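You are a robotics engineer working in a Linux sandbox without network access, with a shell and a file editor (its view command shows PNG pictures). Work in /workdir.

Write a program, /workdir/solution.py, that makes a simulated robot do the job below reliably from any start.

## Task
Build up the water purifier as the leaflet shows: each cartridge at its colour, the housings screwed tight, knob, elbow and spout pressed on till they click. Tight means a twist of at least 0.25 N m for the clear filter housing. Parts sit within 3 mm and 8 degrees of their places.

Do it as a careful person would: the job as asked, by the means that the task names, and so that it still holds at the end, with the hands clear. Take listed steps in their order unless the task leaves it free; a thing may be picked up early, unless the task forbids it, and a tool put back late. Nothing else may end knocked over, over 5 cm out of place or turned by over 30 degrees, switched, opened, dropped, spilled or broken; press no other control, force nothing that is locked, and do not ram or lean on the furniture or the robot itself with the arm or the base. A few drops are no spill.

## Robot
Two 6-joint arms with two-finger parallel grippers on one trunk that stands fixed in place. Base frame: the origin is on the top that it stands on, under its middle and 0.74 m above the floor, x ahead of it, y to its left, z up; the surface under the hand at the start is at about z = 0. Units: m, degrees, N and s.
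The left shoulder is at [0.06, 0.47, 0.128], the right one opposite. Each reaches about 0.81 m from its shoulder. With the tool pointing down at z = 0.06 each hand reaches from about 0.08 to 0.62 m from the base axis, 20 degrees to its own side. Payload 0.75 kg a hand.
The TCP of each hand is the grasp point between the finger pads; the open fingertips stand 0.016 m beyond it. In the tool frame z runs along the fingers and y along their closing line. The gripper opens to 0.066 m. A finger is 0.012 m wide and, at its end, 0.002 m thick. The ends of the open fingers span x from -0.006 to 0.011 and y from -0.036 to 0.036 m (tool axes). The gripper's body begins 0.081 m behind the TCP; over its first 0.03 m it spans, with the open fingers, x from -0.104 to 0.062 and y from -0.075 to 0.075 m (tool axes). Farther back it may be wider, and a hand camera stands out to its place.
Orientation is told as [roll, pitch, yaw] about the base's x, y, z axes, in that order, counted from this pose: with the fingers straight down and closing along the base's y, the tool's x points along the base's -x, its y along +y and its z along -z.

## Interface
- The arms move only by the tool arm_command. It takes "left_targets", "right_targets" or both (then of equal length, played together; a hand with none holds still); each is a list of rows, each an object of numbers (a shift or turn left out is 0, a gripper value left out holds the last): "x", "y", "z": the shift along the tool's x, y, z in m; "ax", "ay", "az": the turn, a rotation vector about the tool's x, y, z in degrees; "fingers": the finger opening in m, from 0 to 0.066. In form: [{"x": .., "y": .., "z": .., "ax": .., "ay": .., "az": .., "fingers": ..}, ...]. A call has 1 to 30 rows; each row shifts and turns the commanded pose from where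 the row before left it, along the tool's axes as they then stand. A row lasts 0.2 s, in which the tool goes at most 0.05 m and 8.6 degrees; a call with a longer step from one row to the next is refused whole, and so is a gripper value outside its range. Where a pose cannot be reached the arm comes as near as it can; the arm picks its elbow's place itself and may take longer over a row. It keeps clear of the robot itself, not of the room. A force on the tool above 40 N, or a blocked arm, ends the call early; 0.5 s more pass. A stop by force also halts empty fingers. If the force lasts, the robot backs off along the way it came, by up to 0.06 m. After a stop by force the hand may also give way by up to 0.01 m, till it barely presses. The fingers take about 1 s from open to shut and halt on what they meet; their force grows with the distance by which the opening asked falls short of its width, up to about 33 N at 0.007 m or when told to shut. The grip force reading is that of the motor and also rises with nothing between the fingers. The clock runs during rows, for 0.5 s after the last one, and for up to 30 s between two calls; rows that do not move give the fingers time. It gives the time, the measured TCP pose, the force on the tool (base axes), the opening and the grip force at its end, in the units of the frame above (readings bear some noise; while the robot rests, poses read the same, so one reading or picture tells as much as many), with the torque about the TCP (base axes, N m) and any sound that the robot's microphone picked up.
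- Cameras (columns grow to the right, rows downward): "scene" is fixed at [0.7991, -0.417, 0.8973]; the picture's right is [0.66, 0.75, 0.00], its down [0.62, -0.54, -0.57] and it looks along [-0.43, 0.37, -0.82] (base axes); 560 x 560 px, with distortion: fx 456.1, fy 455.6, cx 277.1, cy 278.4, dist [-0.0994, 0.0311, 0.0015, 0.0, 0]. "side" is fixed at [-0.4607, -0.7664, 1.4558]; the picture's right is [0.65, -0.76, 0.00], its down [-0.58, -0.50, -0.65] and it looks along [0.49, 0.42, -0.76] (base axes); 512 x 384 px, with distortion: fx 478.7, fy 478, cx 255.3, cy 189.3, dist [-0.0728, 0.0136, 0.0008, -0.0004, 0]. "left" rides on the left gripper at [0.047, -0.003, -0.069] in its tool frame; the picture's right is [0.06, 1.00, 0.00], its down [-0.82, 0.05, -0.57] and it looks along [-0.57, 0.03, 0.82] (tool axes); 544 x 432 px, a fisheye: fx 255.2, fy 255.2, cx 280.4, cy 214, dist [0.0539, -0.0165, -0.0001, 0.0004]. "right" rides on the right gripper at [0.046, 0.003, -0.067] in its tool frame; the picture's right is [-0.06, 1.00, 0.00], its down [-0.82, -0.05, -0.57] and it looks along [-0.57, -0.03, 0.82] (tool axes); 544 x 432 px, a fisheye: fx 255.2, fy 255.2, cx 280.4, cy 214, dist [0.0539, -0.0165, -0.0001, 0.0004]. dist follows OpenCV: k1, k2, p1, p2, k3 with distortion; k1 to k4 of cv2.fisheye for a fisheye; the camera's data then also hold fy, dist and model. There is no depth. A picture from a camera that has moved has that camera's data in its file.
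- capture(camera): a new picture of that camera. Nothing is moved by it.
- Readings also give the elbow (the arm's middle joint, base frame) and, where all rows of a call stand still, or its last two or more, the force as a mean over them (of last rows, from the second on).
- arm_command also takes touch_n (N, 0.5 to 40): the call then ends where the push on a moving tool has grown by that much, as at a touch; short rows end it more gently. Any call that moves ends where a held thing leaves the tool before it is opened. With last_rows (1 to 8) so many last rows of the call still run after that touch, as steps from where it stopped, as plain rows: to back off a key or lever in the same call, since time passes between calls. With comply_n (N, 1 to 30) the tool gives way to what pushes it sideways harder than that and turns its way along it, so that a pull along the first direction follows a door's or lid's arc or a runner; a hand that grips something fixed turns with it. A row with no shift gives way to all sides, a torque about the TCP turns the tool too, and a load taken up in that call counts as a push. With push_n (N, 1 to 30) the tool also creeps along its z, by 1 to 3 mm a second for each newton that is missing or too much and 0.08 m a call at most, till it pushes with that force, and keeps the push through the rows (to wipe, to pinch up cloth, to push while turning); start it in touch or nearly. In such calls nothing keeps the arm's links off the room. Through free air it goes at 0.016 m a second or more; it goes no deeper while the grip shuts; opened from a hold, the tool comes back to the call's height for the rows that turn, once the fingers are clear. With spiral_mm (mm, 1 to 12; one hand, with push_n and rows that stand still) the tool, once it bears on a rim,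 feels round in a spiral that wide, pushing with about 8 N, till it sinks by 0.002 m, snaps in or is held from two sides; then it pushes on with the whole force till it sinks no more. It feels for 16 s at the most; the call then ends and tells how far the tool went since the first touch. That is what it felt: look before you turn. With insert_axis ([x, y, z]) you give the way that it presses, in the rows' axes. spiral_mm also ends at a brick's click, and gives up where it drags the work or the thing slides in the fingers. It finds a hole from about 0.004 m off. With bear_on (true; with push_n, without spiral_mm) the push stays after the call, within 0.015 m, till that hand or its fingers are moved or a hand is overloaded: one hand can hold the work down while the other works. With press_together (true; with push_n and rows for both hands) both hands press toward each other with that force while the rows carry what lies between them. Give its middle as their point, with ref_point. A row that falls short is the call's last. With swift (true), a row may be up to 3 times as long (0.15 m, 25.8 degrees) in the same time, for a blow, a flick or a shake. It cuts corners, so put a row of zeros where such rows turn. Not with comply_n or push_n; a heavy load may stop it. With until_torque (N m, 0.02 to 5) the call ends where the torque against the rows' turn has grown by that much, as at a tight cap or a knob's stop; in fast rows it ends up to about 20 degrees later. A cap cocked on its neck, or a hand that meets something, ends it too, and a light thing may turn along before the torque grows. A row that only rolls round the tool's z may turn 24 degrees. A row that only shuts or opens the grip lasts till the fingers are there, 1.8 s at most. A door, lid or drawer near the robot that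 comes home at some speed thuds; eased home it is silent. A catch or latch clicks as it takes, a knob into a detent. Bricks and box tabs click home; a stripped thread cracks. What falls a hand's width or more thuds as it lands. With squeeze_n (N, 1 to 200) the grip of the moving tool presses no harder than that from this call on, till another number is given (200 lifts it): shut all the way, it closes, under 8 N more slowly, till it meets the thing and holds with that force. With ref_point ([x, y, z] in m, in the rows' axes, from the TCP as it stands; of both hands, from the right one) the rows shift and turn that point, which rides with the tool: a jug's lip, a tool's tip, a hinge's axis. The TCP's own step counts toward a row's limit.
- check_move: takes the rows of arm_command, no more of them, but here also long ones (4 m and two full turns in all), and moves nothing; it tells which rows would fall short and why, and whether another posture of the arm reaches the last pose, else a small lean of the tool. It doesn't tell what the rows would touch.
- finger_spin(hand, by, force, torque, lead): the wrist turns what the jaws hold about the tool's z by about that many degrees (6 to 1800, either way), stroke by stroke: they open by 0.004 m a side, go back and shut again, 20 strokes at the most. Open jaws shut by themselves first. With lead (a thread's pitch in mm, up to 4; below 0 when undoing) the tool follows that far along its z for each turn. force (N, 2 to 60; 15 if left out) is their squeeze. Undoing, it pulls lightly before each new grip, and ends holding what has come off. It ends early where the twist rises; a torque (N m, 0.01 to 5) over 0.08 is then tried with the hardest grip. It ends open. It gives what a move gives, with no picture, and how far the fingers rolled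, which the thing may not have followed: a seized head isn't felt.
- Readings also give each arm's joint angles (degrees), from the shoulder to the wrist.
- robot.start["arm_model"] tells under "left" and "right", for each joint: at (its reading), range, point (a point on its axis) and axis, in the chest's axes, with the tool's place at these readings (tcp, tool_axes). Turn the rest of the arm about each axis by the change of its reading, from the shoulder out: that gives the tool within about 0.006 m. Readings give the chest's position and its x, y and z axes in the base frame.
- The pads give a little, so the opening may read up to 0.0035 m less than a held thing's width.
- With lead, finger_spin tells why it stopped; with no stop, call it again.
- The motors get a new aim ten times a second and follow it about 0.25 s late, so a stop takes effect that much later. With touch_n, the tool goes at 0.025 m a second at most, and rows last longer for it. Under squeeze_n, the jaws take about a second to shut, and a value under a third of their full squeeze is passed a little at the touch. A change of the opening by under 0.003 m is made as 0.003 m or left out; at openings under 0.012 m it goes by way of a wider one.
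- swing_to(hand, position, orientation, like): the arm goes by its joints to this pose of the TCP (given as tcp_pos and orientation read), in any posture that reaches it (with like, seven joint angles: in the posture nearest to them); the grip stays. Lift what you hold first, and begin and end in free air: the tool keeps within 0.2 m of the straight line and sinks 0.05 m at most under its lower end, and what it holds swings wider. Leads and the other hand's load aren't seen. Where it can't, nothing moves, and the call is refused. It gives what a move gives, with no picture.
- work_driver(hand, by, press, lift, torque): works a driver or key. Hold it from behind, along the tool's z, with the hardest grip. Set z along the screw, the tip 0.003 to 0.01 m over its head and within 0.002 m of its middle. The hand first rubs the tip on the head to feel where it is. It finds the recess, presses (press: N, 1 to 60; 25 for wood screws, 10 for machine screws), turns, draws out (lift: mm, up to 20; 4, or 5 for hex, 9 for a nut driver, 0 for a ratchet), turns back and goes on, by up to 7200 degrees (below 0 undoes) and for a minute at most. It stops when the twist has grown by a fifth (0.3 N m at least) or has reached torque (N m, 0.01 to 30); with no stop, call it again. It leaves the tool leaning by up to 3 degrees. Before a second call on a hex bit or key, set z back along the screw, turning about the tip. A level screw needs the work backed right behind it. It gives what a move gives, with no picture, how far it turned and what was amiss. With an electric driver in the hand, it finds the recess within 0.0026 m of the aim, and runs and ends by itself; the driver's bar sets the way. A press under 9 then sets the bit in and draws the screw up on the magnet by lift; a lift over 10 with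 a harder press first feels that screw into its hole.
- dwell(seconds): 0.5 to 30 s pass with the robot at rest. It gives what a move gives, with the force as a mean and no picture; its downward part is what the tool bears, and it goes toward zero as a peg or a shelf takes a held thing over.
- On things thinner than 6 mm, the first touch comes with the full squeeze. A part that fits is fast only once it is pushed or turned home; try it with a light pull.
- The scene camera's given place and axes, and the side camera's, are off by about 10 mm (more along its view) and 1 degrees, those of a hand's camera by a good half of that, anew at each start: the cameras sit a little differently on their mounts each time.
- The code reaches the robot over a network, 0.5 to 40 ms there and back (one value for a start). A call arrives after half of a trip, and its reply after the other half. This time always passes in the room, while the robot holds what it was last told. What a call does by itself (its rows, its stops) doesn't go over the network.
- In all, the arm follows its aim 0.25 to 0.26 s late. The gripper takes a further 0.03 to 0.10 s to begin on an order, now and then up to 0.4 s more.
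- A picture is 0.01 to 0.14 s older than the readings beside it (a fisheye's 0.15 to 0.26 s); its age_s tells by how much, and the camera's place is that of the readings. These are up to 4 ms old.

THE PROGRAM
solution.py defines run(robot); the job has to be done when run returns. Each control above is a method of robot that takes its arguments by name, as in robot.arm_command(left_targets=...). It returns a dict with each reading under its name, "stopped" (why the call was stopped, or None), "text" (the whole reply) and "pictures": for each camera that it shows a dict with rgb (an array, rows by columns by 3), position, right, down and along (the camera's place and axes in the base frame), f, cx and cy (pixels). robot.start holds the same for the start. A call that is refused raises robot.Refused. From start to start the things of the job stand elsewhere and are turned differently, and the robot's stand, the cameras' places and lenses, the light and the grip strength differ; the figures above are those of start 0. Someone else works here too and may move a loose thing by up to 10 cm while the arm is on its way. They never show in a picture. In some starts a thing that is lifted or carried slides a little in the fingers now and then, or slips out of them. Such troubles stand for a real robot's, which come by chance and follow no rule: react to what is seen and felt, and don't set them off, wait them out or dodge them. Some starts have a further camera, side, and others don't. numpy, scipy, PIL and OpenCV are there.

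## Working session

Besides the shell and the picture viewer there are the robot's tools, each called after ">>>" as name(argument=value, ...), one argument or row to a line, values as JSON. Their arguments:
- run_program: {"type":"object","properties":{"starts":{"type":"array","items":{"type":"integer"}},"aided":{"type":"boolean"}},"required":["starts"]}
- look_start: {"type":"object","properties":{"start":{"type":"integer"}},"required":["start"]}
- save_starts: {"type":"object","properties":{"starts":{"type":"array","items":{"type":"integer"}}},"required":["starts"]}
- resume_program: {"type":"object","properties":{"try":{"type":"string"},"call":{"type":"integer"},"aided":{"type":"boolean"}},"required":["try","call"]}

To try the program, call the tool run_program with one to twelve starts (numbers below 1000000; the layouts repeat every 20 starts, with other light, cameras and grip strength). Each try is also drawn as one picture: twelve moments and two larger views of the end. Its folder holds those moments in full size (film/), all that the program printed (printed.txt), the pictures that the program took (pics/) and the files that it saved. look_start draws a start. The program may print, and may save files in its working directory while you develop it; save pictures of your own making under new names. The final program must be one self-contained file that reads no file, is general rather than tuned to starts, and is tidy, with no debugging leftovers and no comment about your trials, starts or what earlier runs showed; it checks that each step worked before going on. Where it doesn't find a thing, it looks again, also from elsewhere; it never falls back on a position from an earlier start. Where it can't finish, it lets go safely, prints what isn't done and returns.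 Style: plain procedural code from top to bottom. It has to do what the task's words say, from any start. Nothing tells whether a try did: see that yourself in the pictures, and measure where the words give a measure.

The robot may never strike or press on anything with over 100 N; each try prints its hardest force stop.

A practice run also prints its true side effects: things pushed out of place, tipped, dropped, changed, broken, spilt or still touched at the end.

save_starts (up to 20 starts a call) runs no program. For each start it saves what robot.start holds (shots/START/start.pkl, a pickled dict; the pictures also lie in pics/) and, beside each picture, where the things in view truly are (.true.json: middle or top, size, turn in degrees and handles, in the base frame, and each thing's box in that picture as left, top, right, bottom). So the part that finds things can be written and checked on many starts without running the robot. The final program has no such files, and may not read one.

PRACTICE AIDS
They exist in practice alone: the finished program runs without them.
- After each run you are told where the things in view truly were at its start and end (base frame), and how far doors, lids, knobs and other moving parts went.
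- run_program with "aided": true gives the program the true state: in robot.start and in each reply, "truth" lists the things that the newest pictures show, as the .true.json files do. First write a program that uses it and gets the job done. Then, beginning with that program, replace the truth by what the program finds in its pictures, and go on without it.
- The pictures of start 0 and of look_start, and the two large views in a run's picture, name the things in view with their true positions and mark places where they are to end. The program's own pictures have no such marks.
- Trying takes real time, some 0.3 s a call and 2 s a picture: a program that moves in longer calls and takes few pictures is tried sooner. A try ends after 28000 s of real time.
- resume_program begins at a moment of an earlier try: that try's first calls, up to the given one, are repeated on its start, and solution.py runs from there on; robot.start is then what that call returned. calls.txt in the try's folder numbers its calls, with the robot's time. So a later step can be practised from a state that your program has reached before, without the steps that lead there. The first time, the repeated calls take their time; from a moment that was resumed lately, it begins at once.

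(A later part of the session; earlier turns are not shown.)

```bash
cd /workdir && cut -c1-230 runs/042_start77/out.txt | head -70
```

```text
1363.3 ===== spout cpu 1 calls 0 pics 0
1371.7   holders [[342.0, -298.0, 12.0], [348.0, -166.0, 11.0]]
1371.7  examine #0 True spout [ 314.2 -202.7   73.9] y-90 t3 | err [-0.5  0.7 -2.1] y-90.0 t3 share 0.87  
1371.7  plan right cost 1.0 final True tilts 3 0 point [ 0.  0. 60.]
1385.7  picked #2 ('spout', 0.94, 116) spout [ 314.2 -202.7  100.6] y-90 t3 | err [ 0.5  0.6 20.6] y-90.0 t3 g 0.0079
1393.7   load #3 [(0.6, 18), (0.43, 15), (0.62, 24)] d [-0.1  0.2 -0.2] [-0.2 -0.5  0.3]
1393.7   base #3 (0.78, 81) 104 d [-0.7 -0.5 -0.3] -0.4
1398.9   load #4 [(0.61, 19), (0.82, 27), (0.7, 26)] d [-0.1 -0.   5.4] [ 0.  -0.8 -0. ]
1398.9   base #4 (0.77, 78) 101 d [-0.1 -0.  -0.2] -0.0
1403.7   load #5 [(0.52, 17), (0.77, 27), (0.49, 17)] d [-0.4  0.   4.6] [ 0.1 -0.4  0.2]
1403.7   base #5 (0.79, 77) 97 d [-0.1 -0.1 -0.2] 0.0
1408.9   load #6 [(0.78, 29), (0.84, 31), (0.65, 28)] d [0.2 0.  0.7] [-0.1  0.8  0.1]
1408.9   base #6 (0.75, 80) 107 d [ 0.1  0.  -0.2] 0.0
1411.9  lined up onbase [111.3 -69.1 110.8] t0.3 | true [110.5 -69.6 109. ] y0 t1 z[0.043, 0.174]
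1419.5  lowered onbase [112.7 -67.2  97.6] t0.7 | true [112.3 -67.5  96. ] y0 t2 z[0.03, 0.162] F[6.0, 9.0, 13.2] T[-0.14, 0.23, -0.01] g0.0078
1420.4   bear 7 [-0.4 -1.9  4.2] F[-5.1, -5.7, 7.9] T[0.32, -0.06, 0.02] g0.0078 [0.028, 0.162]
1421.6   bear 13 [-0.3 -3.5  3.1] F[4.0, 4.6, 17.5] T[0.04, 0.09, -0.01] g0.0078 [0.027, 0.162]
1425.4  released onbase [112.1 -70.1  96.7] t0.3 | true [110.8 -72.6  95. ] y-1 t6 z[0.026, 0.163]
1426.4   turn 0.0 onbase [112.1 -70.1  96.7] t0.3 | true [110.8 -72.6  95. ] y-1 t6 z[0.026, 0.163]
1426.4   base #7 (0.91, 103) 113 d [ 0.5  0.1 -0.6] 0.0
1426.4   sits True [-0.9 -5.4 -1. ] [ 6.  -0.5 -1.2]
1426.4  placed True ('spout', 0.47, 56) onbase [111.4 -68.3  93.8] t0.0 | true [110.8 -72.6  95. ] y-1 t6 z[0.026, 0.163]
1427.9 PRINT spout: the right hand does not reach there
1435.6   base #8 (0.75, 103) 137 d [-1.   0.6 -0.7] 0.2
1435.6 seek base [253.5   5.9] -4.6 | true [249.   4.] -5
1444.5   holders [[342.0, -298.0, 12.0], [348.0, -166.0, 11.0]]
1444.5  examine #9 True spout [359.  -77.1  91.7] y-7 t6 | err [ 1.5 -0.9 -3.3] y-6.0 t6 share 0.76  
1444.5   sits True [-0.3 -6.2 -1.1] [ 5.8  0.3 -2.2]
1459.7   bear 13 [-1.  -2.3 -3.9] F[9.0, 15.0, 25.8] T[0.52, 0.42, 0.01] g0.0078 [0.025, 0.162]
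1461.5   ! arm_command stopped in row 5 (right hand): the force on the tool passed its limit at 46 N (the readings are from after the 
1461.5   bear 18 [-2.4 -3.3 -3.7] F[-3.5, -0.5, -0.1] T[-0.07, -0.25, -0.11] g0.0078 [0.027, 0.163]
1465.9   ! arm_command stopped in row 20 (right hand): the force on the tool passed its limit at 48 N (the readings are from after th 
1465.9   bear 24 [-3.9 -4.3 -3.8] F[-3.7, -2.0, 1.1] T[-0.05, -0.22, -0.16] g0.0078 [0.026, 0.163]
1470.5   ! arm_command stopped in row 20 (right hand): the force on the tool passed its limit at 47 N (the readings are from after th 
1470.5   bear 30 [-5.4 -5.4 -3.9] F[-2.5, -2.1, -0.2] T[-0.06, -0.27, -0.11] g0.0078 [0.026, 0.163]
1475.0   ! arm_command stopped in row 20 (right hand): the force on the tool passed its limit at 49 N (the readings are from after th 
1475.0   bear 35 [-6.8 -6.9 -3.8] F[-3.2, -1.4, 0.2] T[-0.06, -0.16, -0.07] g0.0078 [0.026, 0.163]
1480.2  pushed onbase [112.  -68.1  92.8] t0.0 | true [ 98.4 -68.7  95. ] y-25 t6 z[0.026, 0.163]
1480.2 PRINT spout: it did not click
1487.2   base #11 (0.74, 101) 136 d [ 0.1  0.1 -0.5] -0.0
1487.2 seek base [253.6   6. ] -4.6 | true [249.   4.] -5
1496.1  examine #12 False spout [359.  -77.1  91.7] y-7 t6 | err [13.4 -6.  -3.3] y-30.0 t6 share 0.76  [('spout', 0.5, 112), ('spout', 0.52, 124), ('spout', 0.4, 94), ('spout', 0.31, 77), ('spout', 0.55, 131)]
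1548.5 search #14 spou0:0.09@[308. 603.]
1562.1  examine #32 False spout [308.6 603.5  72.3] y-63 t3 | err [-37.  674.5 -22.7] y-30.0 t6 share 0.40  [('spout', 0.28, 63), ('spout', 0.3, 73), ('spout', 0.29, 68), ('spout', 0.24, 58), ('spout', 0.23, 58)]
1610.2 search #34 spou0:0.08@[336. 554.]
1624.8  examine #52 False spout [336.8 554.8  69.5] y104 t3 | err [ -8.8 625.8 -25.5] y-30.0 t6 share 0.42  [('spout', 0.28, 62), ('spout', 0.38, 77), ('spout', 0.33, 67), ('spout', 0.43, 86), ('spout', 0.38, 77)]
1676.2 search #54 spou0:0.08@[350. 605.]
1690.5  examine #72 False spout [350.  605.1  71.3] y60 t4 | err [  4.4 676.1 -23.7] y-30.0 t6 share 0.38  [('spout', 0.29, 70), ('spout', 0.39, 91), ('spout', 0.45, 104), ('spout', 0.38, 93), ('spout', 0.39, 90)]
1690.5 PRINT spout: it is not to be found
1697.6   base #74 (0.8, 103) 129 d [ 1.  -0.9 -0.5] 0.0
1697.6 seek base [254.6   5.1] -4.5 | true [249.   4.] -5
1697.6 PRINT spout: it is not to be found
1701.9   base #75 (0.85, 100) 118 d [-0.2  0.1 -0.4] -0.2
1701.9 seek base [254.4   5.2] -4.7 | true [249.   4.] -5
1701.9 PRINT spout: it is not to be found
1706.3   base #76 (0.83, 100) 120 d [-0.2 -0.2 -0.5] 0.1
1706.3 seek base [254.2   5. ] -4.6 | true [249.   4.] -5
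1706.3 PRINT Stopped: it could not be fitted
1709.1 PRINT Not done: spout
1709.1 END cpu 32 calls 245 pics 77
```

```bash
cd /workdir && ls && wc -l src/*.py && cat src/h_job.py
```

```text
a.txt
b.txt
b1.pkl
build.py
cal.pkl
dev.py
dfit.py
dv.py
e1.py
e10.py
e11.py
e2.py
e3.py
e4.py
e5.py
e6.py
e7.py
e8.py
e9.py
ed.py
layouts.pkl
lib0.py
lib1.py
lib2.py
m.png
mont.py
off.py
pics
res.sh
runs
shots
solution.py
src
src_bak_031
src_bak_035
src_bak_041
start0
t1.py
t10.py
t11.py
t12.py
t13.py
t14.py
t15.py
t2.py
t20.py
t21.py
t21b.py
t22.py
t23.py
t24.py
t25.py
t26.py
t27.py
t3.py
t30.py
t31.py
t32.py
t33.py
t34.py
t35.py
t36.py
t37.py
t38.py
t39.py
t4.py
t40.py
t41.py
t42.py
t43.py
t44.py
t45.py
t46.py
t47.py
t48.py
t49.py
t5.py
t50.py
t51.py
t52.py
t53.py
t54.py
t55.py
t56.py
t57.py
t58.py
t59.py
t6.py
t60.py
t61.py
t62.py
t63.py
t64.py
t65.py
t66.py
t67.py
t68.py
t69.py
t7.py
t70.py
t71.py
t8.py
t9.py
tmp
v
x1.py
x_hold.py
x_knob.py
x_peck.py
   311 src/a_arm.py
   115 src/b_shapes.py
   331 src/c_eye.py
   191 src/d_find.py
    42 src/dev0.py
   121 src/dev1.py
   305 src/e_room.py
    10 src/exp_head.py
   172 src/f_plan.py
   160 src/g_base.py
   554 src/h_job.py
  2312 total


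# ---------------------------------------------------------------- picking up and putting down

SPOTS = np.vstack([np.zeros(3), circle(0.0022, 7)[[0, 3, 1, 4, 2, 5]], circle(0.0038, 6, 30, 330)])

# How freely these things are fitted to a picture while they are held, and how far off (pixels) their edges are sought.
LEEWAY = {"ring": ([0.002, 0.001, 0.002, 5, 5, 3], (13, 8, 5, 3, 2)), "spout": ([0.0004, 0.0005, 0.001, 0.7, 1.2, 1], (4, 3, 2))}


def pick(thing, leg):
    hand, grasp, kind = leg["hand"], leg["grasp"], thing["kind"]
    give_way_to(hand)
    grip(opening_for(grasp), hand)
    hover = max(0.035, extent(thing)[1] - carry(leg["before"], grasp["point"])[2] + 0.025)
    travel(hand, shifted(leg["before"] @ grasp["pose"], hover * UP))
    found = fit(kind, leg["before"], [look(hand)], [0.002, 0.002, 0.0007, 1, 1, 2], (6, 4, 2, 2), all_but(thing))
    if found["share"] < 0.55 * thing["share"]:
        raise Trouble("it is no longer where it was seen")
    goal = found["pose"] @ grasp["pose"]
    glide({hand: shifted(goal, (hover - 0.012) * UP)})
    settle(hand, shifted(goal, (hover - 0.012) * UP), tolerance=0.0015, tries=2)
    world["bumps"].append(carry(goal, finger_points(round(finger_gap(hand), 3))[:36]))
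    glide({hand: goal}, 0.008)
    if tool(hand)[2, 3] - goal[2, 3] < 0.007:
        settle(hand, goal, tolerance=0.001, tries=3)
    if tool(hand)[2, 3] - goal[2, 3] > 0.003:
        raise Trouble("something is in the fingers' way")
    if kind == "ring" and not thing["racked"]:
        glide({hand: shifted(goal, -0.003 * UP)})
    in_hand = invert(tool(hand)) @ found["pose"]
    grip(0, hand)
    if "rough" in grasp:
        grasp["width"] = max(finger_gap(hand) + 0.0015, 0.005)
    closing, point = in_hand[:3, :3] @ grasp["pose"][:3, 1], carry(in_hand, grasp["point"])
    squaring = unit(np.cross(closing, [0, 1, 0])) * angle_between(closing, np.array([0, 1, 0]))
    world["held"][hand] = {"kind": kind, "grasp": grasp, "resting": True, "failures": thing.get("failures", 0),
                           "in_hand": nudged(in_hand, np.array([0, -point[1], 0, *squaring]), point)}
    forget(thing)
    check_hold(hand)
    world["bumps"].pop()
    rise(hand, 0.03)
    world["held"][hand]["resting"] = False
    world["heard"].clear()


def still_held(hand):
    width = world["held"][hand]["grasp"]["width"]
    return -min(0.0045, 0.55 * width) < finger_gap(hand) - width < 0.0025


def check_hold(hand):
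    if not still_held(hand):
        raise Trouble("it is not between the fingers as it should be")


def load_of(hand):
    load = world["held"][hand]
    return {"kind": load["kind"], "pose": tool(hand) @ load["in_hand"], "merit": 1.0, "failures": load["failures"]}


def refit_load(hand, view, bumped):
    """Sees how the held thing sits in the fingers now. It may have slid down, or swivelled where it was bumped.

    Where it does not show there, it is sought farther before and behind the middle of the pads."""
    load, pose, others = load_of(hand), tool(hand), all_but(None)
    kind, grasped = load["kind"], carry(load["pose"], world["held"][hand]["grasp"]["point"])
    spread, reaches = LEEWAY.get(kind, ([0.002, 0.0007, 0.002, 1, 3, 1], (13, 8, 5, 3, 2)))
    near = [np.array([0, 0, -slide, 0, 0, 0]) for slide in ([0] if kind == "ring" else [0, 0.005, 0.01])]
    near += [np.array([0, 0, 0, *swivel * pose[:3, 1]]) for swivel in (-5, 5, -10, 10) if bumped]
    far = [np.array([*aside * pose[:3, 0] - slide * UP, 0, 0, 0]) for aside in (-0.004, 0.004, -0.008, 0.008) for slide in (0, 0.005)]
    for changes, least in (near, 0.5), (far, 0.65):
        found = [fit(kind, nudged(load["pose"], change, grasped), [view], spread, reaches, others, pose[:3, :3]) for change in changes]
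        doubt = np.minimum(np.arange(len(found)), 1) * (0.15 if kind == "spout" and not bumped else 0.07)
        best = found[int(np.argmax([result["support"] / (result["shown"] + 3) for result in found] - doubt))]
        if best["share"] > least and best["support"] > 9:
            world["held"][hand]["in_hand"] = invert(pose) @ best["pose"]
            return


def foot_of(hand):
    """The held thing's origin, in the tool's frame."""
    return world["held"][hand]["in_hand"][:3, 3]


def line_up(leg, bumped=False):
    """Brings the held thing to just above its place, as the best view of the base shows that. Gives the tool's goal."""
    hand, load, place = leg["hand"], world["held"][leg["hand"]], leg["after"]
    sightings = []
    travel(hand, shifted(place @ invert(load["in_hand"]), (leg["entry"] + 0.022) * UP))
    for number in range(4):
        view = look(hand)
        check_hold(hand)
        refit_load(hand, view, bumped and number == 0)
        if "seat" in leg:
            sightings.append(refit_base(view, solids_of([load_of(hand)])))
            place = max(reversed(sightings), key=lambda found: min(found["support"], 60))["pose"] @ leg["seat"]
        goal = place @ invert(load["in_hand"])
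        above = shifted(goal, (leg["entry"] + 0.005) * UP)
        missing = length(carry(above, foot_of(hand)) - carry(tool(hand), foot_of(hand)))
        if missing > 0.003:
            glide({hand: above}, 0.008)
        settle(hand, above, foot_of(hand))
        if missing < 0.003 or "seat" not in leg:
            break
    return goal


def height_over(hand, goal):
    return (carry(tool(hand), foot_of(hand)) - carry(goal, foot_of(hand)))[2]


def sinks_to(hand, goal, height, pace=0.004):
    """Lowers the held thing to this height over its goal. Tells whether it came along."""
    glide({hand: shifted(goal, height * UP)}, pace)
    check_hold(hand)
    return height_over(hand, goal) < height + 0.0055


def feel_down(hand, goal, wanted):
    """Lowers the held thing in short steps, till it is under the wanted height or meets something. Gives its height."""
    height = height_over(hand, goal)
    for step in range(12):
        settle(hand, shifted(goal, (height - 0.0035) * UP), foot_of(hand), tries=1)
        before, height = height, height_over(hand, goal)
        if height < wanted or (step and before - height < 0.001):
            break
    return height


def find_opening(hand, goal, entry, count):
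    """Feels for the opening at several spots around the goal. Gives the goal under the spot where the thing went in, or None."""
    rim = entry + 0.002
    for aside in SPOTS[:count]:
        aim = shifted(goal, about_z(bearing(goal[:, 1]) - 90) @ aside)
        settle(hand, shifted(aim, (rim + 0.003) * UP), foot_of(hand), 0.0005)
        height = feel_down(hand, aim, entry - 0.0065)
        check_hold(hand)
        if height < entry - 0.0065:
            return aim
        rim = max(height, entry - 0.002)
        settle(hand, shifted(tool(hand), (rim + 0.004 - height) * UP), foot_of(hand), 0.001, 2)
    return None


def lower(leg):
    """Lowers the held thing into its place. Gives the tool's goal."""
    hand, entry = leg["hand"], leg["entry"]
    for number, count in enumerate((7, len(SPOTS), len(SPOTS))):
        goal = line_up(leg, number > 0)
        way_in = find_opening(hand, goal, entry, count) if entry > 0.012 else goal
        if way_in is not None and entry > 0.03:
            if sinks_to(hand, way_in, 0.007, 0.012):
                settle(hand, shifted(goal, 0.007 * UP), foot_of(hand))
            way_in = goal if height_over(hand, goal) < 0.0125 else None
        if way_in is not None and sinks_to(hand, way_in, -0.001):
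            world["held"][hand]["resting"] = True
            return way_in
        glide({hand: shifted(goal, (entry + 0.022) * UP)}, 0.008)
    raise Trouble("it does not go into its place")


def release(hand):
    """Opens the fingers and lifts them clear. Gives the thing as it should now lie."""
    thing, opening = load_of(hand), max(opening_for(world["held"][hand]["grasp"]) - 0.003, finger_gap(hand) + 0.007)
    del world["held"][hand]
    world["things"].append(thing)
    relax(hand)
    grip(opening, hand)
    rise(hand, max(0.03, extent(thing)[1] + 0.015 - carry(tool(hand), hand_points(hand))[:, 2].min()))
    return thing


def put_aside(hand):
    """Sets the held thing down on a bare spot, tilted as it is."""
    load, group = load_of(hand), obstacles()
    foot = np.append(centre_of(load)[:2], min(extent(load)[0], carry(tool(hand), hand_points(hand))[:, 2].min()))
    goals = [pose @ shifted(tool(hand), -foot) for spot in free_spots(group) for pose in turns_of(frame(spot + 0.002 * UP))]
    cost, number = easiest(hand, goals, finger_gap(hand) + 0.012, 0.03, group)
    if not np.isfinite(cost):
        raise Trouble("there is no room to put it down")
    travel(hand, shifted(goals[number], 0.03 * UP))
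    glide({hand: goals[number]}, 0.006)


def let_go(hand):
    """Leaves the hand empty and clear, whatever state it is in."""
    load = world["held"].get(hand)
    with contextlib.suppress(Trouble):
        if load and not load["resting"] and still_held(hand):
            rise(hand, 0.02)
            put_aside(hand)
    with contextlib.suppress(Trouble):
        if load:
            dropped = not load["resting"] and not still_held(hand)
            thing = release(hand)
            if dropped:
                thing["pose"] = shifted(thing["pose"], (floors_under(centre_of(thing))[-1] - extent(thing)[0]) * UP)
        else:
            relax(hand)
            if world["reply"][hand + "_finger_force"] > 10 and finger_gap(hand) > 0.002:
                grip(finger_gap(hand) + 0.012, hand)
            rise(hand, 0.04)


def fetch(thing, seats, entry):
    """Picks a thing up, so held that it can go to one of the seats; on the way it may be put down and taken anew."""
    for _ in range(4):
        thing["failures"] = thing.get("failures", 0) + 1
        leg = plan(thing, {"poses": [world["base"] @ seat for seat in seats], "entry": entry, "on_base": True})
        pick(thing, leg)
        if leg["final"]:
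            return leg
        if leg["after"] is None:
            put_aside(leg["hand"])
        else:
            lower(leg)
        release(leg["hand"]).update(failures=thing["failures"] - 1, merit=2.0)
        thing = locate(thing["kind"])
    raise Trouble("it cannot be taken the right way round")


# ---------------------------------------------------------------- fitting the parts

PITCH, THREAD, TIGHT = 0.003, 0.010, 0.42    # of a housing: pitch and length of its thread, and the twist at which it is left
STROKE, RUN_DOWN = 300, 750                  # degrees: one turn of the wrist, and how far a housing is turned fast
SNAPS = ("knob", "elbow", "spout")
LANDMARKS = (("housing", "blue"), ("knob", "black"))    # fitted parts that help to see where the base is
PUSHES, PUSHING_GAP, COLLAR_GAP = (7, 13, 18, 24, 30, 35), 0.006, 0.026
OUTLET_PINCHES, OUTLET_GAP = fan((0, -0.021, 0.028), 0.0126, range(-45, 46, 15), ALONG_X, depth=0.011), 0.05

# How far over its seat a part comes to rest before it is pressed or screwed home, how long its way in is,
# and how many of the pushes it gets while it is held.
OFFERS = {"ring": (0, 0.018, 0), "stopper": (0.0055, 0.004, 2), "housing": (THREAD, 0.097, 1), "knob": (0.001, 0.013, 1),
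          "elbow": (0.001, 0.013, 0), "spout": (0.001, 0.013, 2), **dict.fromkeys(CARTRIDGES, (0, 0.0135, 0))}


def set_ring(ring, seat):
    """The ring is offered aslant, hooked behind the boss, drawn toward the fingers and let fall."""
    wall = np.array([0, -RING_RADIUS, 0])
    offer = frame(wall + [0, 0.003, BOSS_TOP + 0.0055 - seat[2, 3]], spin([-10, 0, 0])) @ frame(-wall)
    leg = fetch(ring, [pose @ offer for pose in turns_of(seat)], OFFERS["ring"][1])
    hand, goal = leg["hand"], line_up(leg)
    glide({hand: goal}, 0.004)
    settle(hand, goal, foot_of(hand), tries=2)
    world["held"][hand]["resting"] = True
    glide({hand: shifted(goal, -0.005 * leg["after"][:3, 1] * [1, 1, 0])}, 0.002)
    return hand, release(hand)


def clicked():
    return world["begun"] in SNAPS and any(word in sound for sound in world["heard"] for word in ("snap", "click"))


def press(hand, goal, point, forces, enough=lambda force, height: False):
    """Pushes down ever harder and steers against a drift aside, till it clicks or that is enough."""
    aim = goal
    for force in forces:
        bear_down(hand, aim, point, force)
        off = carry(tool(hand), point) - carry(goal, point)
        aim = shifted(aim, -0.6 * off * [1, 1, 0])
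        if clicked() or enough(force, off[2]):
            return


def set_part(thing, seat):
    """Sets a part into its place and presses it as far as the fingers' hold is good for."""
    kind = thing["kind"]
    height, entry, pushes = OFFERS[kind]
    offer = shifted(seat, height * UP)
    yaws = range(0, 360, 15) if kind in ROUND else (0, -12, 12, -24, 24) if kind == "elbow" else [0]
    leg = fetch(thing, [offer @ flat_pose(0, 0, yaw) for yaw in yaws], entry)
    hand, goal = leg["hand"], lower(leg)
    press(hand, goal, foot_of(hand), PUSHES[:pushes])
    thing = release(hand)
    thing["turned"] = 0
    return hand, thing


def turn_in(seat, thing):
    """By how many degrees a thing is turned from how it is to sit."""
    return bearing((invert(world["base"] @ seat) @ thing["pose"])[:, 0])


def square_up(elbow, seat):
    """Turns the elbow to the front while it is still loose: the fingers close lightly on its outlet, till it shows right."""
    hand, lead = nearest_hand(centre_of(elbow)), 0
    for number in range(4):
        pinches = [seat @ flat_pose(0, 0, lead) @ grasp["pose"] for grasp in OUTLET_PINCHES]
        cost, choice = easiest(hand, [world["base"] @ pinch for pinch in pinches], OUTLET_GAP, 0.03, obstacles(elbow))
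        if not np.isfinite(cost):
            raise Trouble("no hand reaches its outlet")
        give_way_to(hand)
        grip(OUTLET_GAP, hand)
        travel(hand, shifted(world["base"] @ pinches[choice], 0.035 * UP))
        goal = refit_base(look(hand), solids_of([elbow]))["pose"] @ pinches[choice]
        glide({hand: goal}, 0.008)
        settle(hand, goal)
        grip(0.012, hand)
        grip(OUTLET_GAP, hand)
        rise(hand, 0.035)
        elbow["pose"] = world["base"] @ seat
        if not (examine(elbow) and sits_in("elbow", elbow["pose"], world["base"] @ seat, OFFERS["elbow"][0])):
            raise Trouble("it has left its port")
        if abs(turn_in(seat, elbow)) < 3 + 0.7 * number:
            return
        lead = np.clip(lead - 0.7 * turn_in(seat, elbow), -10, 10)
    raise Trouble("it does not turn to the front")


def push_home(thing, seat):
    """Pushes on a part's top with the fingertips, as upright as may be."""
    kind, tips = thing["kind"], np.array([0.004, 0, FINGERTIP])
    top = carry(world["base"] @ seat, [0, 0, 2 * middle_of(kind)[2]])
    hand, options = nearest_hand(top), []
    for tilt in (0, 10, 20, 30):
        poses = [frame(top - axes @ tips, axes) for roll in range(-150, 151, 15) for axes in [leaning(hand, top, tilt, roll)]]
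        cost, number = easiest(hand, poses, PUSHING_GAP, 0.03, obstacles(thing))
        options.append((cost + tilt / 20, poses[number]))
    cost, goal = min(options, key=lambda option: option[0])
    if not np.isfinite(cost):
        raise Trouble("no hand reaches it from above")
    give_way_to(hand)
    grip(PUSHING_GAP, hand)
    travel(hand, shifted(goal, 0.02 * UP))
    glide({hand: shifted(goal, 0.01 * UP)})
    settle(hand, shifted(goal, 0.01 * UP), tips, 0.001, 3)
    glide({hand: goal}, 0.004)
    press(hand, goal, tips, PUSHES, lambda force, height: height < (0.0015 if kind == "stopper" and force > 20 else -0.007))
    relax(hand)
    rise(hand, 0.035)
    return hand


def push_collar(spout, seat):
    """Pushes the spout home by its collar. The fingers come aslant from the side, under the neck, and close on the tube."""
    hand, corner = nearest_hand(centre_of(spout)), np.array([0.01, 0, FINGERTIP])
    pinches = [seat @ flat_pose(0, 0, yaw) @ frame([0.003, 0, 0.035], about_y(-tilt) @ FINGERS_DOWN) @ frame(-corner)
               for yaw in range(0, 360, 10) for tilt in (45, 55)]
    group = joined([obstacles(spout), solids(SHAPES["spout"][4:], spout["pose"])])
    cost, choice = easiest(hand, [world["base"] @ pinch for pinch in pinches], COLLAR_GAP, 0.004, group)
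    if not np.isfinite(cost):
        raise Trouble("no hand reaches its collar")
    goal = world["base"] @ pinches[choice]
    aside = shifted(goal, 0.01 * UP - 0.04 * unit(goal[:3, 2] * [1, 1, 0]))
    give_way_to(hand)
    grip(COLLAR_GAP, hand)
    travel(hand, aside)
    try:
        glide({hand: goal}, 0.006)
        settle(hand, goal, corner)
        grip(0, hand)
        if abs(finger_gap(hand) - 0.008) > 0.003:
            raise Trouble("the fingers have missed its tube")
        press(hand, goal, corner, PUSHES[1:])
    finally:
        relax(hand)
        grip(COLLAR_GAP, hand)
        glide({hand: aside}, 0.008)
    rise(hand, 0.06)
    return hand


def twist(hand, rate):
    """One stroke of the wrist that follows the thread. Tells whether the housing is tight."""
    for _ in range(STROKE // (25 * rate)):
        if command({hand: [{"az": rate, "z": 1.2 * PITCH * rate / 360}] * 25}, until_torque=0.3)["stopped"]:
            return any(command({hand: [{"az": 1.0}]})[hand + "_wrist_torque"][2] > TIGHT for _ in range(14))
    return False


def thread_holds(hand):
    """Pulls lightly at the gripped housing. If it comes along, it is set onto its thread anew."""
    pose = tool(hand)
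    bear_down(hand, pose, np.zeros(3), -9)
    if tool(hand)[2, 3] - pose[2, 3] < 0.003:
        return True
    glide({hand: shifted(pose, 0.016 * UP)}, 0.004)
    settle(hand, shifted(pose, 0.016 * UP))
    glide({hand: shifted(pose, 0.004 * UP)}, 0.004)
    bear_down(hand, pose, np.zeros(3), PUSHES[0])
    return False


def screw_tight(housing, seat):
    """Turns a housing down from above, stroke by stroke, slowly toward the end, till the wrist feels it tight."""
    hand = nearest_hand(centre_of(housing))
    housing.setdefault("turned", RUN_DOWN)
    give_way_to(hand)
    grip(WIDE_OPEN, hand)
    for stroke in range(9):
        point = carry(world["base"] @ seat, [0, 0, 0.096 + max(0, THREAD - PITCH * housing["turned"] / 360)])
        if stroke == 0:
            travel(hand, frame(point + 0.042 * UP, leaning(hand, point, 0, STROKE / 2)))
            axis = (refit_base(look(hand), solids_of([housing]))["pose"] @ seat)[:2, 3]
        start = frame([*axis, point[2]], leaning(hand, point, 0, STROKE / 2))
        if stroke == 0:
            settle(hand, shifted(start, 0.04 * UP), tolerance=0.0015, tries=2)
            glide({hand: start}, 0.008)
        else:
            swing(hand, joints_for(hand, start))
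        settle(hand, start, tolerance=0.001, tries=3)
        grip(0, hand)
        if abs(finger_gap(hand) - 0.055) > 0.004:
            raise Trouble("the fingers have missed the housing")
        first = joints(hand)[5]
        tight = twist(hand, 6 if housing["turned"] < RUN_DOWN else 2)
        housing["turned"] += wrap(joints(hand)[5] - first - STROKE / 2) + STROKE / 2
        swing(hand, joints(hand))
        world["threaded"] = world["threaded"] or thread_holds(hand)
        housing["turned"] *= world["threaded"]
        relax(hand)
        grip(WIDE_OPEN, hand)
        if tight and world["threaded"]:
            rise(hand, 0.05)
            return hand
    raise Trouble("the housing does not get tight")


def sits_in(kind, pose, seat, higher):
    """Whether a part sits in its seat. One that may rest higher, not yet home, may lean more, and the elbow be turned."""
    off, middle = invert(seat) @ pose, (0.015 if higher and kind == "spout" else middle_of(kind)[2]) * UP
    shift = carry(off, middle) - middle
    lean, turn = angle_between(off[:3, 2], UP), 0 if kind in ROUND else abs(bearing(off[:, 0]))
    if higher:
        return length(shift - np.clip(shift[2], 0, higher) * UP) < 0.0045 and lean < 11 and turn < (36 if kind == "elbow" else 6)
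    return length(shift) < 0.003 and np.hypot(lean, turn) < 7.5


def confirm(hand, thing, seat, higher=0.0):
    """Looks whether a part sits in its seat: first from where the hand is, in doubt from two more sides."""
    kind, view, expected = thing["kind"], look(hand), flat_pose(0, 0, turn_in(seat, thing), higher)
    thing["pose"] = world["base"] @ seat @ expected
    place = refit_base(view, solids_of([thing]))["pose"] @ seat
    found = fit_turned(kind, place @ expected, [view], [0.002, 0.002, 0.003, 3, 3, 5], (8, 5, 3, 2), all_but(thing))
    if found["share"] > LEAST_SHARE.get(kind, 0.6) and sits_in(kind, found["pose"], place, higher):
        return True
    return examine(thing) and sits_in(kind, thing["pose"], world["base"] @ seat, higher)


def is_fast():
    """A part that has clicked home or caught its thread is not to be lifted again: the base would come along."""
    return clicked() or world["threaded"]


def try_to_fit(kind, seat):
    """One try, which goes on from how things lie. Gives the part, and whether it shows right in the end."""
    known, height = [thing for thing in world["things"] if thing["kind"] == kind], OFFERS[kind][0]
    thing = min(known, key=lambda thing: length(centre_of(thing) - (world["base"] @ seat)[:3, 3])) if is_fast() else locate(kind)
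    hand = nearest_hand(centre_of(thing))
    if not is_fast() and not sits_in(kind, thing["pose"], world["base"] @ seat, height):
        hand, thing = (set_ring if kind == "ring" else set_part)(thing, seat)
        if kind in SNAPS and not clicked() and not confirm(hand, thing, seat, height):
            raise Trouble("it does not stand in its place")
    if kind == "elbow" and not clicked():
        square_up(thing, seat)
    if kind in ("stopper", *SNAPS) and not clicked():
        hand = (push_collar if kind == "spout" else push_home)(thing, seat)
    if kind == "housing":
        hand = screw_tight(thing, seat)
    if kind in SNAPS and not clicked():
        raise Trouble("it did not click")
    return thing, confirm(hand, thing, seat)


def build_on(name, kind, seat):
    """Fits one part. Tells whether it sits right; one that is fast is left as it sits."""
    world.update(begun=kind, searches=0, heard=[], bumps=[], threaded=False)
    for _ in range(ATTEMPTS):
        try:
            thing, right = try_to_fit(kind, seat)
            if not right and not is_fast():
                raise Trouble("it does not sit right")
            forget(thing)
            world["wanted"][kind] -= 1
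            world["fitted"] += [(*carry(seat, ends), radius, tint if (kind, tint) in LANDMARKS else None)
                                for *ends, radius, tint in (FLAT_RING if kind == "ring" else SHAPES[kind])]
            return right
        except Trouble as trouble:
            print(f"{name}: {trouble}")
            for hand in HANDS:
                if np.abs(joints(hand) - parking(hand)).max() > 3:
                    let_go(hand)
            with contextlib.suppress(Trouble):
                seek_base()
    raise Trouble("it could not be fitted")


# ---------------------------------------------------------------- the job

ATTEMPTS = 7


def steps(colours):
    """The leaflet's steps: name, kind of part and its seat on the base."""
    def on_bosses(name, kinds, height):
        return [(f"{name} {number + 1}", kind, frame([*boss, height])) for number, (kind, boss) in enumerate(zip(kinds, BOSSES))]

    return (on_bosses("sealing ring", ["ring"] * 3, 0.0322) + on_bosses("cartridge", colours, 0.0445)
            + on_bosses("stopper", ["stopper"] * 3, 0.1213) + on_bosses("housing", ["housing"] * 3, 0.034)
            + [("knob", "knob", frame([*STEM, 0.034])), ("elbow", "elbow", frame([*INLET, PLUG_SEAT])),
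               ("spout", "spout", frame([*OUTLET, PLUG_SEAT]))])


def begin(robot):
    world.clear()
    world.update(robot=robot, reply=robot.start, calibration={hand: np.zeros(len(CALIBRATION_SPREAD)) for hand in HANDS},
                 heard=[], held={}, things=[], fitted=[], decoys=[], sightings=[], stands=[], begun=None,
                 clutter=np.zeros((0, 3)), bumps=[],
                 base=flat_pose(0.35, 0, 0), leaflet=(0.5, 0),
                 wanted={**dict.fromkeys(POSTURES, 1), "ring": 3, "stopper": 3, "housing": 3})
    world["mount"] = {hand: mount_of(hand, robot.start["pictures"][hand]) for hand in HANDS}
    world["aim"] = {hand: joints(hand) for hand in HANDS}
    for hand in sorted(HANDS, key=lambda hand: -abs(tool(hand)[1, 3])):
        swing(hand, aloft(hand, joints(hand), CRUISE + 0.03))
        swing(hand, parking(hand))


def prepare():
    """Finds the base, calibrates the arms on it, brings it within reach and finds the parts. Gives the labels' colours."""
    for _ in range(3):
        try:
            world["base"], views = find_base_anywhere()
            world["leaflet"] = find_leaflet(views)
            calibrate_on_base(10)
            world["leaflet"] = find_leaflet(views)
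            search(views)
            bring_base()
            views = calibrate_on_base(4) + survey(0)
            search(views[8:])
            colours = read_labels(views)
            if colours:
                return colours
        except Trouble as trouble:
            print("getting ready:", trouble)
    raise Trouble("the base could not be set up")


def run(robot):
    to_do, amiss = steps(CARTRIDGES), []
    try:
        begin(robot)
        to_do = steps(prepare())
        while to_do:
            if not build_on(*to_do[0]):
                amiss.append(to_do[0][0] + " (fast, but it does not show straight)")
            to_do.pop(0)
    except Trouble as trouble:
        print("Stopped:", trouble)
    for hand in HANDS:
        with contextlib.suppress(Trouble):
            park(hand)
    amiss += [name for name, _, _ in to_do]
    print("Not done: " + ", ".join(amiss) if amiss else "The purifier is built up.")
```

```bash
cd /workdir && cat src/a_arm.py
```

```text
"""Builds up the three-stage water purifier in the order of its leaflet."""
import contextlib
import functools
import itertools

import cv2
import numpy as np
from scipy.optimize import least_squares

HANDS = ("left", "right")
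UP = np.array([0.0, 0.0, 1.0])
FINGERS_DOWN = np.diag([-1.0, 1.0, -1.0])
WIDE_OPEN, FINGERTIP = 0.066, 0.016

# What the program knows while it runs: the robot, its last reply, the arms' calibration and aims, the things found.
world = {}


class Trouble(Exception):
    """A step did not go as planned."""


# ---------------------------------------------------------------- frames

def spin(vector):
    """Rotation matrix of a rotation vector in degrees."""
    return cv2.Rodrigues(np.radians(np.asarray(vector, float)))[0]


def spin_of(axes):
    """Rotation vector in degrees of a rotation matrix."""
    return np.degrees(cv2.Rodrigues(np.ascontiguousarray(axes))[0].ravel())


def about_y(angle):
    return spin([0, angle, 0])


def about_z(angle):
    return spin([0, 0, angle])


def frame(position=(0, 0, 0), axes=None):
    pose = np.eye(4)
    pose[:3, 3] = position
    if axes is not None:
        pose[:3, :3] = axes
    return pose


def invert(pose):
    return frame(-pose[:3, :3].T @ pose[:3, 3], pose[:3, :3].T)


def carry(pose, points):
    return np.asarray(points, float) @ pose[:3, :3].T + pose[:3, 3]


def shifted(pose, shift):
    return frame(pose[:3, 3] + shift, pose[:3, :3])


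def flat_pose(x, y, yaw, z=0.0):
    return frame([x, y, z], about_z(yaw))


def blend(start, end, share):
    turn = spin_of(start[:3, :3].T @ end[:3, :3])
    return frame(start[:3, 3] + share * (end[:3, 3] - start[:3, 3]), start[:3, :3] @ spin(share * turn))


def length(vectors):
    return np.linalg.norm(vectors, axis=-1)


def unit(vectors):
    return vectors / (length(vectors)[..., None] + 1e-12)


def bearing(vector):
    return np.degrees(np.arctan2(vector[1], vector[0]))


def angle_between(a, b):
    return np.degrees(np.arctan2(length(np.cross(a, b)), np.dot(a, b)))


def wrap(angle):
    return (angle + 180) % 360 - 180


# ---------------------------------------------------------------- the arms

SHOULDER = {"left": np.array([0.06, 0.47, 0.128]), "right": np.array([0.06, -0.47, 0.128])}
UPPER_ARM, FOREARM, HAND = np.array([0.0596, 0.0, 0.3]), 0.3, 0.2
JOINT_LOW, JOINT_HIGH = np.array([-130, -95, 14, -150, 14, -168]), np.array([130, 66, 165, 150, 122, 168])
STIFFNESS = np.array([43, 265, 227, 10.4, 37, 10.4])       # N m per radian
FRICTION = np.array([0.15, 0.5, 0.42, 0.15, 0.22, 0.18])   # degrees by which a moving joint trails its aim

# An arm's calibration: joint offsets, shift and lean of its foot, shift and turn of its camera (degrees and m).
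OFFSETS, FOOT_SHIFT, FOOT_LEAN, EYE_SHIFT, EYE_TURN = slice(0, 6), slice(6, 9), slice(9, 11), slice(11, 14), slice(14, 17)
CALIBRATION_SPREAD = np.array([2, .3, .3, 4, 2, 1.5, .004, .004, .002, .25, .25, .004, .004, .004, .5, .5, .5])


def nominal_pose(hand, q):
    upper = about_z(q[0]) @ about_y(q[1])
    fore = upper @ about_y(q[2])
    axes = fore @ about_z(q[3]) @ about_y(q[4]) @ about_z(q[5])
    return frame(SHOULDER[hand] + upper @ UPPER_ARM + FOREARM * fore[:, 2] + HAND * axes[:, 2], axes)


def nominal_joints(hand, pose):
    wrist = pose[:3, 3] - HAND * pose[:3, 2] - SHOULDER[hand]
    upper = length(UPPER_ARM)
    span = min(length(wrist), upper + FOREARM - 1e-6)
    if not 0.05 < length(wrist) < span + 0.002:
        return None
    crook = np.degrees(np.arctan2(UPPER_ARM[0], UPPER_ARM[2]))
    lean = np.degrees(np.arctan2(length(wrist[:2]), wrist[2])
                      - np.arccos((upper ** 2 + span ** 2 - FOREARM ** 2) / (2 * upper * span)))
    bend = np.degrees(np.arccos((span ** 2 - upper ** 2 - FOREARM ** 2) / (2 * upper * FOREARM)))
    m = (about_z(bearing(wrist)) @ about_y(lean + bend)).T @ pose[:3, :3]
    hand_angles = np.arctan2([m[1, 2], np.hypot(m[0, 2], m[1, 2]), m[2, 1]], [m[0, 2], m[2, 2], -m[2, 0]])
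    return np.array([bearing(wrist), lean - crook, bend + crook, *np.degrees(hand_angles)])


def foot_pose(hand, calibration):
    lean = spin([*calibration[FOOT_LEAN], 0])
    return frame(SHOULDER[hand] + calibration[FOOT_SHIFT] - lean @ SHOULDER[hand], lean)


def pose_at(hand, q):
    """The true pose of the tool at true joint angles."""
    return foot_pose(hand, world["calibration"][hand]) @ nominal_pose(hand, q)


def joints_for(hand, pose):
    """True joint angles for a true pose of the tool, or None."""
    return nominal_joints(hand, invert(foot_pose(hand, world["calibration"][hand])) @ pose)


def easy_joints(hand, pose):
    """As joints_for, but only well inside the joints' ranges."""
    q = joints_for(hand, pose)
    return q if q is not None and np.all(q > JOINT_LOW) and np.all(q < JOINT_HIGH) and q[2] > 27 else None


def read_pose(hand):
    roll, pitch, yaw = world["reply"][hand + "_orientation"]
    return frame(world["reply"][hand + "_tcp_pos"], about_z(yaw) @ about_y(pitch) @ spin([roll, 0, 0]) @ FINGERS_DOWN)


def read_joints(hand):
    return nominal_joints(hand, read_pose(hand))


def joints(hand):
    return read_joints(hand) + world["calibration"][hand][OFFSETS]


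def tool(hand):
    return pose_at(hand, joints(hand))


def finger_gap(hand):
    return world["reply"][hand + "_finger_gap"]


def sag(q):
    """By how much the joints' aims must be raised against the arm's weight."""
    upper, fore, hand = np.sin(np.radians([q[1] + 11.3, q[1] + q[2], q[1] + q[2] + q[4] * np.cos(np.radians(q[3]))]))
    return np.array([0, -0.8 * upper - 0.6 * fore - 0.15 * hand, -0.45 * fore - 0.15 * hand, 0, -0.15 * hand, 0])


def motor_angles(hand, q):
    return q - world["calibration"][hand][OFFSETS] + sag(q)


def leaning(hand, point, tilt=0.0, roll=0.0, swerve=0.0):
    """Tool axes that point down and by tilt away from the shoulder."""
    return about_z(bearing(point - SHOULDER[hand]) + swerve) @ about_y(-tilt) @ about_z(roll) @ FINGERS_DOWN


# ---------------------------------------------------------------- moving

def call(name, **arguments):
    """One call of the robot. It keeps the reply and what was heard."""
    reply = getattr(world["robot"], name)(**arguments)
    world["reply"] = reply
    if reply.get("heard"):
        world["heard"].append(str(reply["heard"]))
    return reply


def aim_where_it_is(hand):
    world["aim"][hand] = joints(hand) - sag(joints(hand))


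def swing(hand, q):
    """Goes by the joints to these angles."""
    motors = motor_angles(hand, q)
    pose = nominal_pose(hand, motors)
    m = pose[:3, :3] @ FINGERS_DOWN
    angles = np.degrees([np.arctan2(m[2, 1], m[2, 2]), -np.arcsin(np.clip(m[2, 0], -1, 1)), np.arctan2(m[1, 0], m[0, 0])])
    like = np.insert(motors * ([-1, 1, 1, -1, 1, -1] if hand == "left" else 1), 2, 0)
    try:
        reply = call("swing_to", hand=hand, position=pose[:3, 3].tolist(), orientation=angles.tolist(), like=like.tolist())
    except world["robot"].Refused:
        return play({hand: [q]})
    world["aim"][hand] = q
    if reply["stopped"]:
        aim_where_it_is(hand)
        raise Trouble(reply["stopped"])


def command(rows, **options):
    """Plays rows for one or both hands. A stop that was not asked for is a trouble."""
    try:
        reply = call("arm_command", **{hand + "_targets": own for hand, own in rows.items()}, **options)
    except world["robot"].Refused as refusal:
        raise Trouble(refusal)
    if reply["stopped"]:
        for hand in rows:
            aim_where_it_is(hand)
        if not options:
            raise Trouble(reply["stopped"])
    return reply


def rows_through(hand, aims):
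    poses = [nominal_pose(hand, motor_angles(hand, q)) for q in aims]
    steps = [invert(before) @ after for before, after in zip(poses, poses[1:])]
    return np.array([[*step[:3, 3], *spin_of(step[:3, :3])] for step in steps])


def play(paths, pace=0.03):
    """Leads the aims of one or both arms through lists of joint angles, in rows no longer than the pace."""
    aims, total = {hand: [world["aim"][hand]] for hand in paths}, 0
    for goals in zip(*paths.values()):
        eighths = np.vstack([rows_through(hand, np.linspace(aims[hand][-1], goal, 9)) for hand, goal in zip(paths, goals)])
        count = 1 + int(8 * max(length(eighths[:, :3]).max() / pace, length(eighths[:, 3:]).max() / 6.5))
        total += count
        for hand, goal in zip(paths, goals):
            aims[hand] += list(np.linspace(aims[hand][-1], goal, count + 1)[1:])
    for first in range(0, total, 30):
        command({hand: [dict(zip(("x", "y", "z", "ax", "ay", "az"), row)) for row in rows_through(hand, own[first:first + 31]).tolist()]
                 for hand, own in aims.items()})
        world["aim"].update({hand: own[min(first + 30, total)] for hand, own in aims.items()})


def joints_near(hand, pose, near):
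    """Joint angles for a pose, without a full turn of a joint from the near ones."""
    q = joints_for(hand, pose)
    if q is None:
        raise Trouble(f"the {hand} hand does not reach there")
    return near + wrap(q - near)


def glide(goals, pace=0.02):
    """Takes one or both hands along straight lines. The aims run ahead by the joints' friction."""
    starts = {hand: tool(hand) for hand in goals}
    steps = [invert(starts[hand]) @ goal for hand, goal in goals.items()]
    count = 1 + int(max(max(length(step[:3, 3]) / pace, length(spin_of(step[:3, :3])) / 5) for step in steps))
    paths = {hand: [] for hand in goals}
    for hand, goal in goals.items():
        q = joints(hand)
        lead = np.clip(world["aim"][hand] - q, -FRICTION, FRICTION)
        for share in np.arange(1, count + 1) / count:
            before, q = q, joints_near(hand, blend(starts[hand], goal, share), q)
            lead = np.where(np.abs(q - before) > 0.03, np.sign(q - before) * FRICTION, lead / 2)
            paths[hand].append(q + lead)
    play(paths)


def settle(hand, goal, point=(0, 0, 0), tolerance=0.0007, tries=4):
    """Nudges the joints till this point of the tool is where the goal has it."""
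    wanted = joints_near(hand, goal, joints(hand))
    for _ in range(tries):
        if length((carry(tool(hand), point) - carry(goal, point)) * [1, 1, 0.5]) < tolerance:
            return
        q = joints(hand)
        way, missing = np.sign(wanted - q), np.abs(wanted - q)
        lead = np.clip(world["aim"][hand] - q, -2 * FRICTION - 0.3, 2 * FRICTION + 0.3)
        push = np.maximum(FRICTION + missing, way * lead + np.maximum(0.7 * missing, 0.04))
        rest = np.clip(lead, -0.6 * FRICTION, 0.6 * FRICTION)
        play({hand: [q + np.where(missing > [0.04, 0.04, 0.04, 0.12, 0.12, 0.3], way * push, rest)]})


def relax(*hands):
    """Takes the strain out of arms that press on something or hold something fixed. A stop does so too."""
    with contextlib.suppress(Trouble):
        play({hand: [joints(hand)] for hand in hands})


def grip(opening, *hands):
    for _ in range(3):
        with contextlib.suppress(Trouble):
            return command({hand: [{"fingers": float(np.clip(opening, 0, WIDE_OPEN))}] for hand in hands})
    raise Trouble("the fingers are blocked")


def bear_down(hand, goal, point, force):
    """Strains the joints so that this point of the tool pushes straight down, on the plumb line that the goal gives it.

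    The allowance for friction fades toward the force limit; a stop at that limit merely ends the push."""
    level = carry(tool(hand), point)[2] - carry(goal, point)[2]
    q = joints_near(hand, shifted(goal, level * UP), joints(hand))
    arms = np.array([carry(pose_at(hand, q + turn) - pose_at(hand, q), point)[2] for turn in np.degrees(1e-4) * np.eye(6)]) / 1e-4
    friction = FRICTION * np.tanh(force * arms / 0.2) * np.clip((34 - force) / 18, 0, 1)
    with contextlib.suppress(Trouble):
        play({hand: [q - np.degrees(force * arms / STIFFNESS) - friction]}, 0.004)
```

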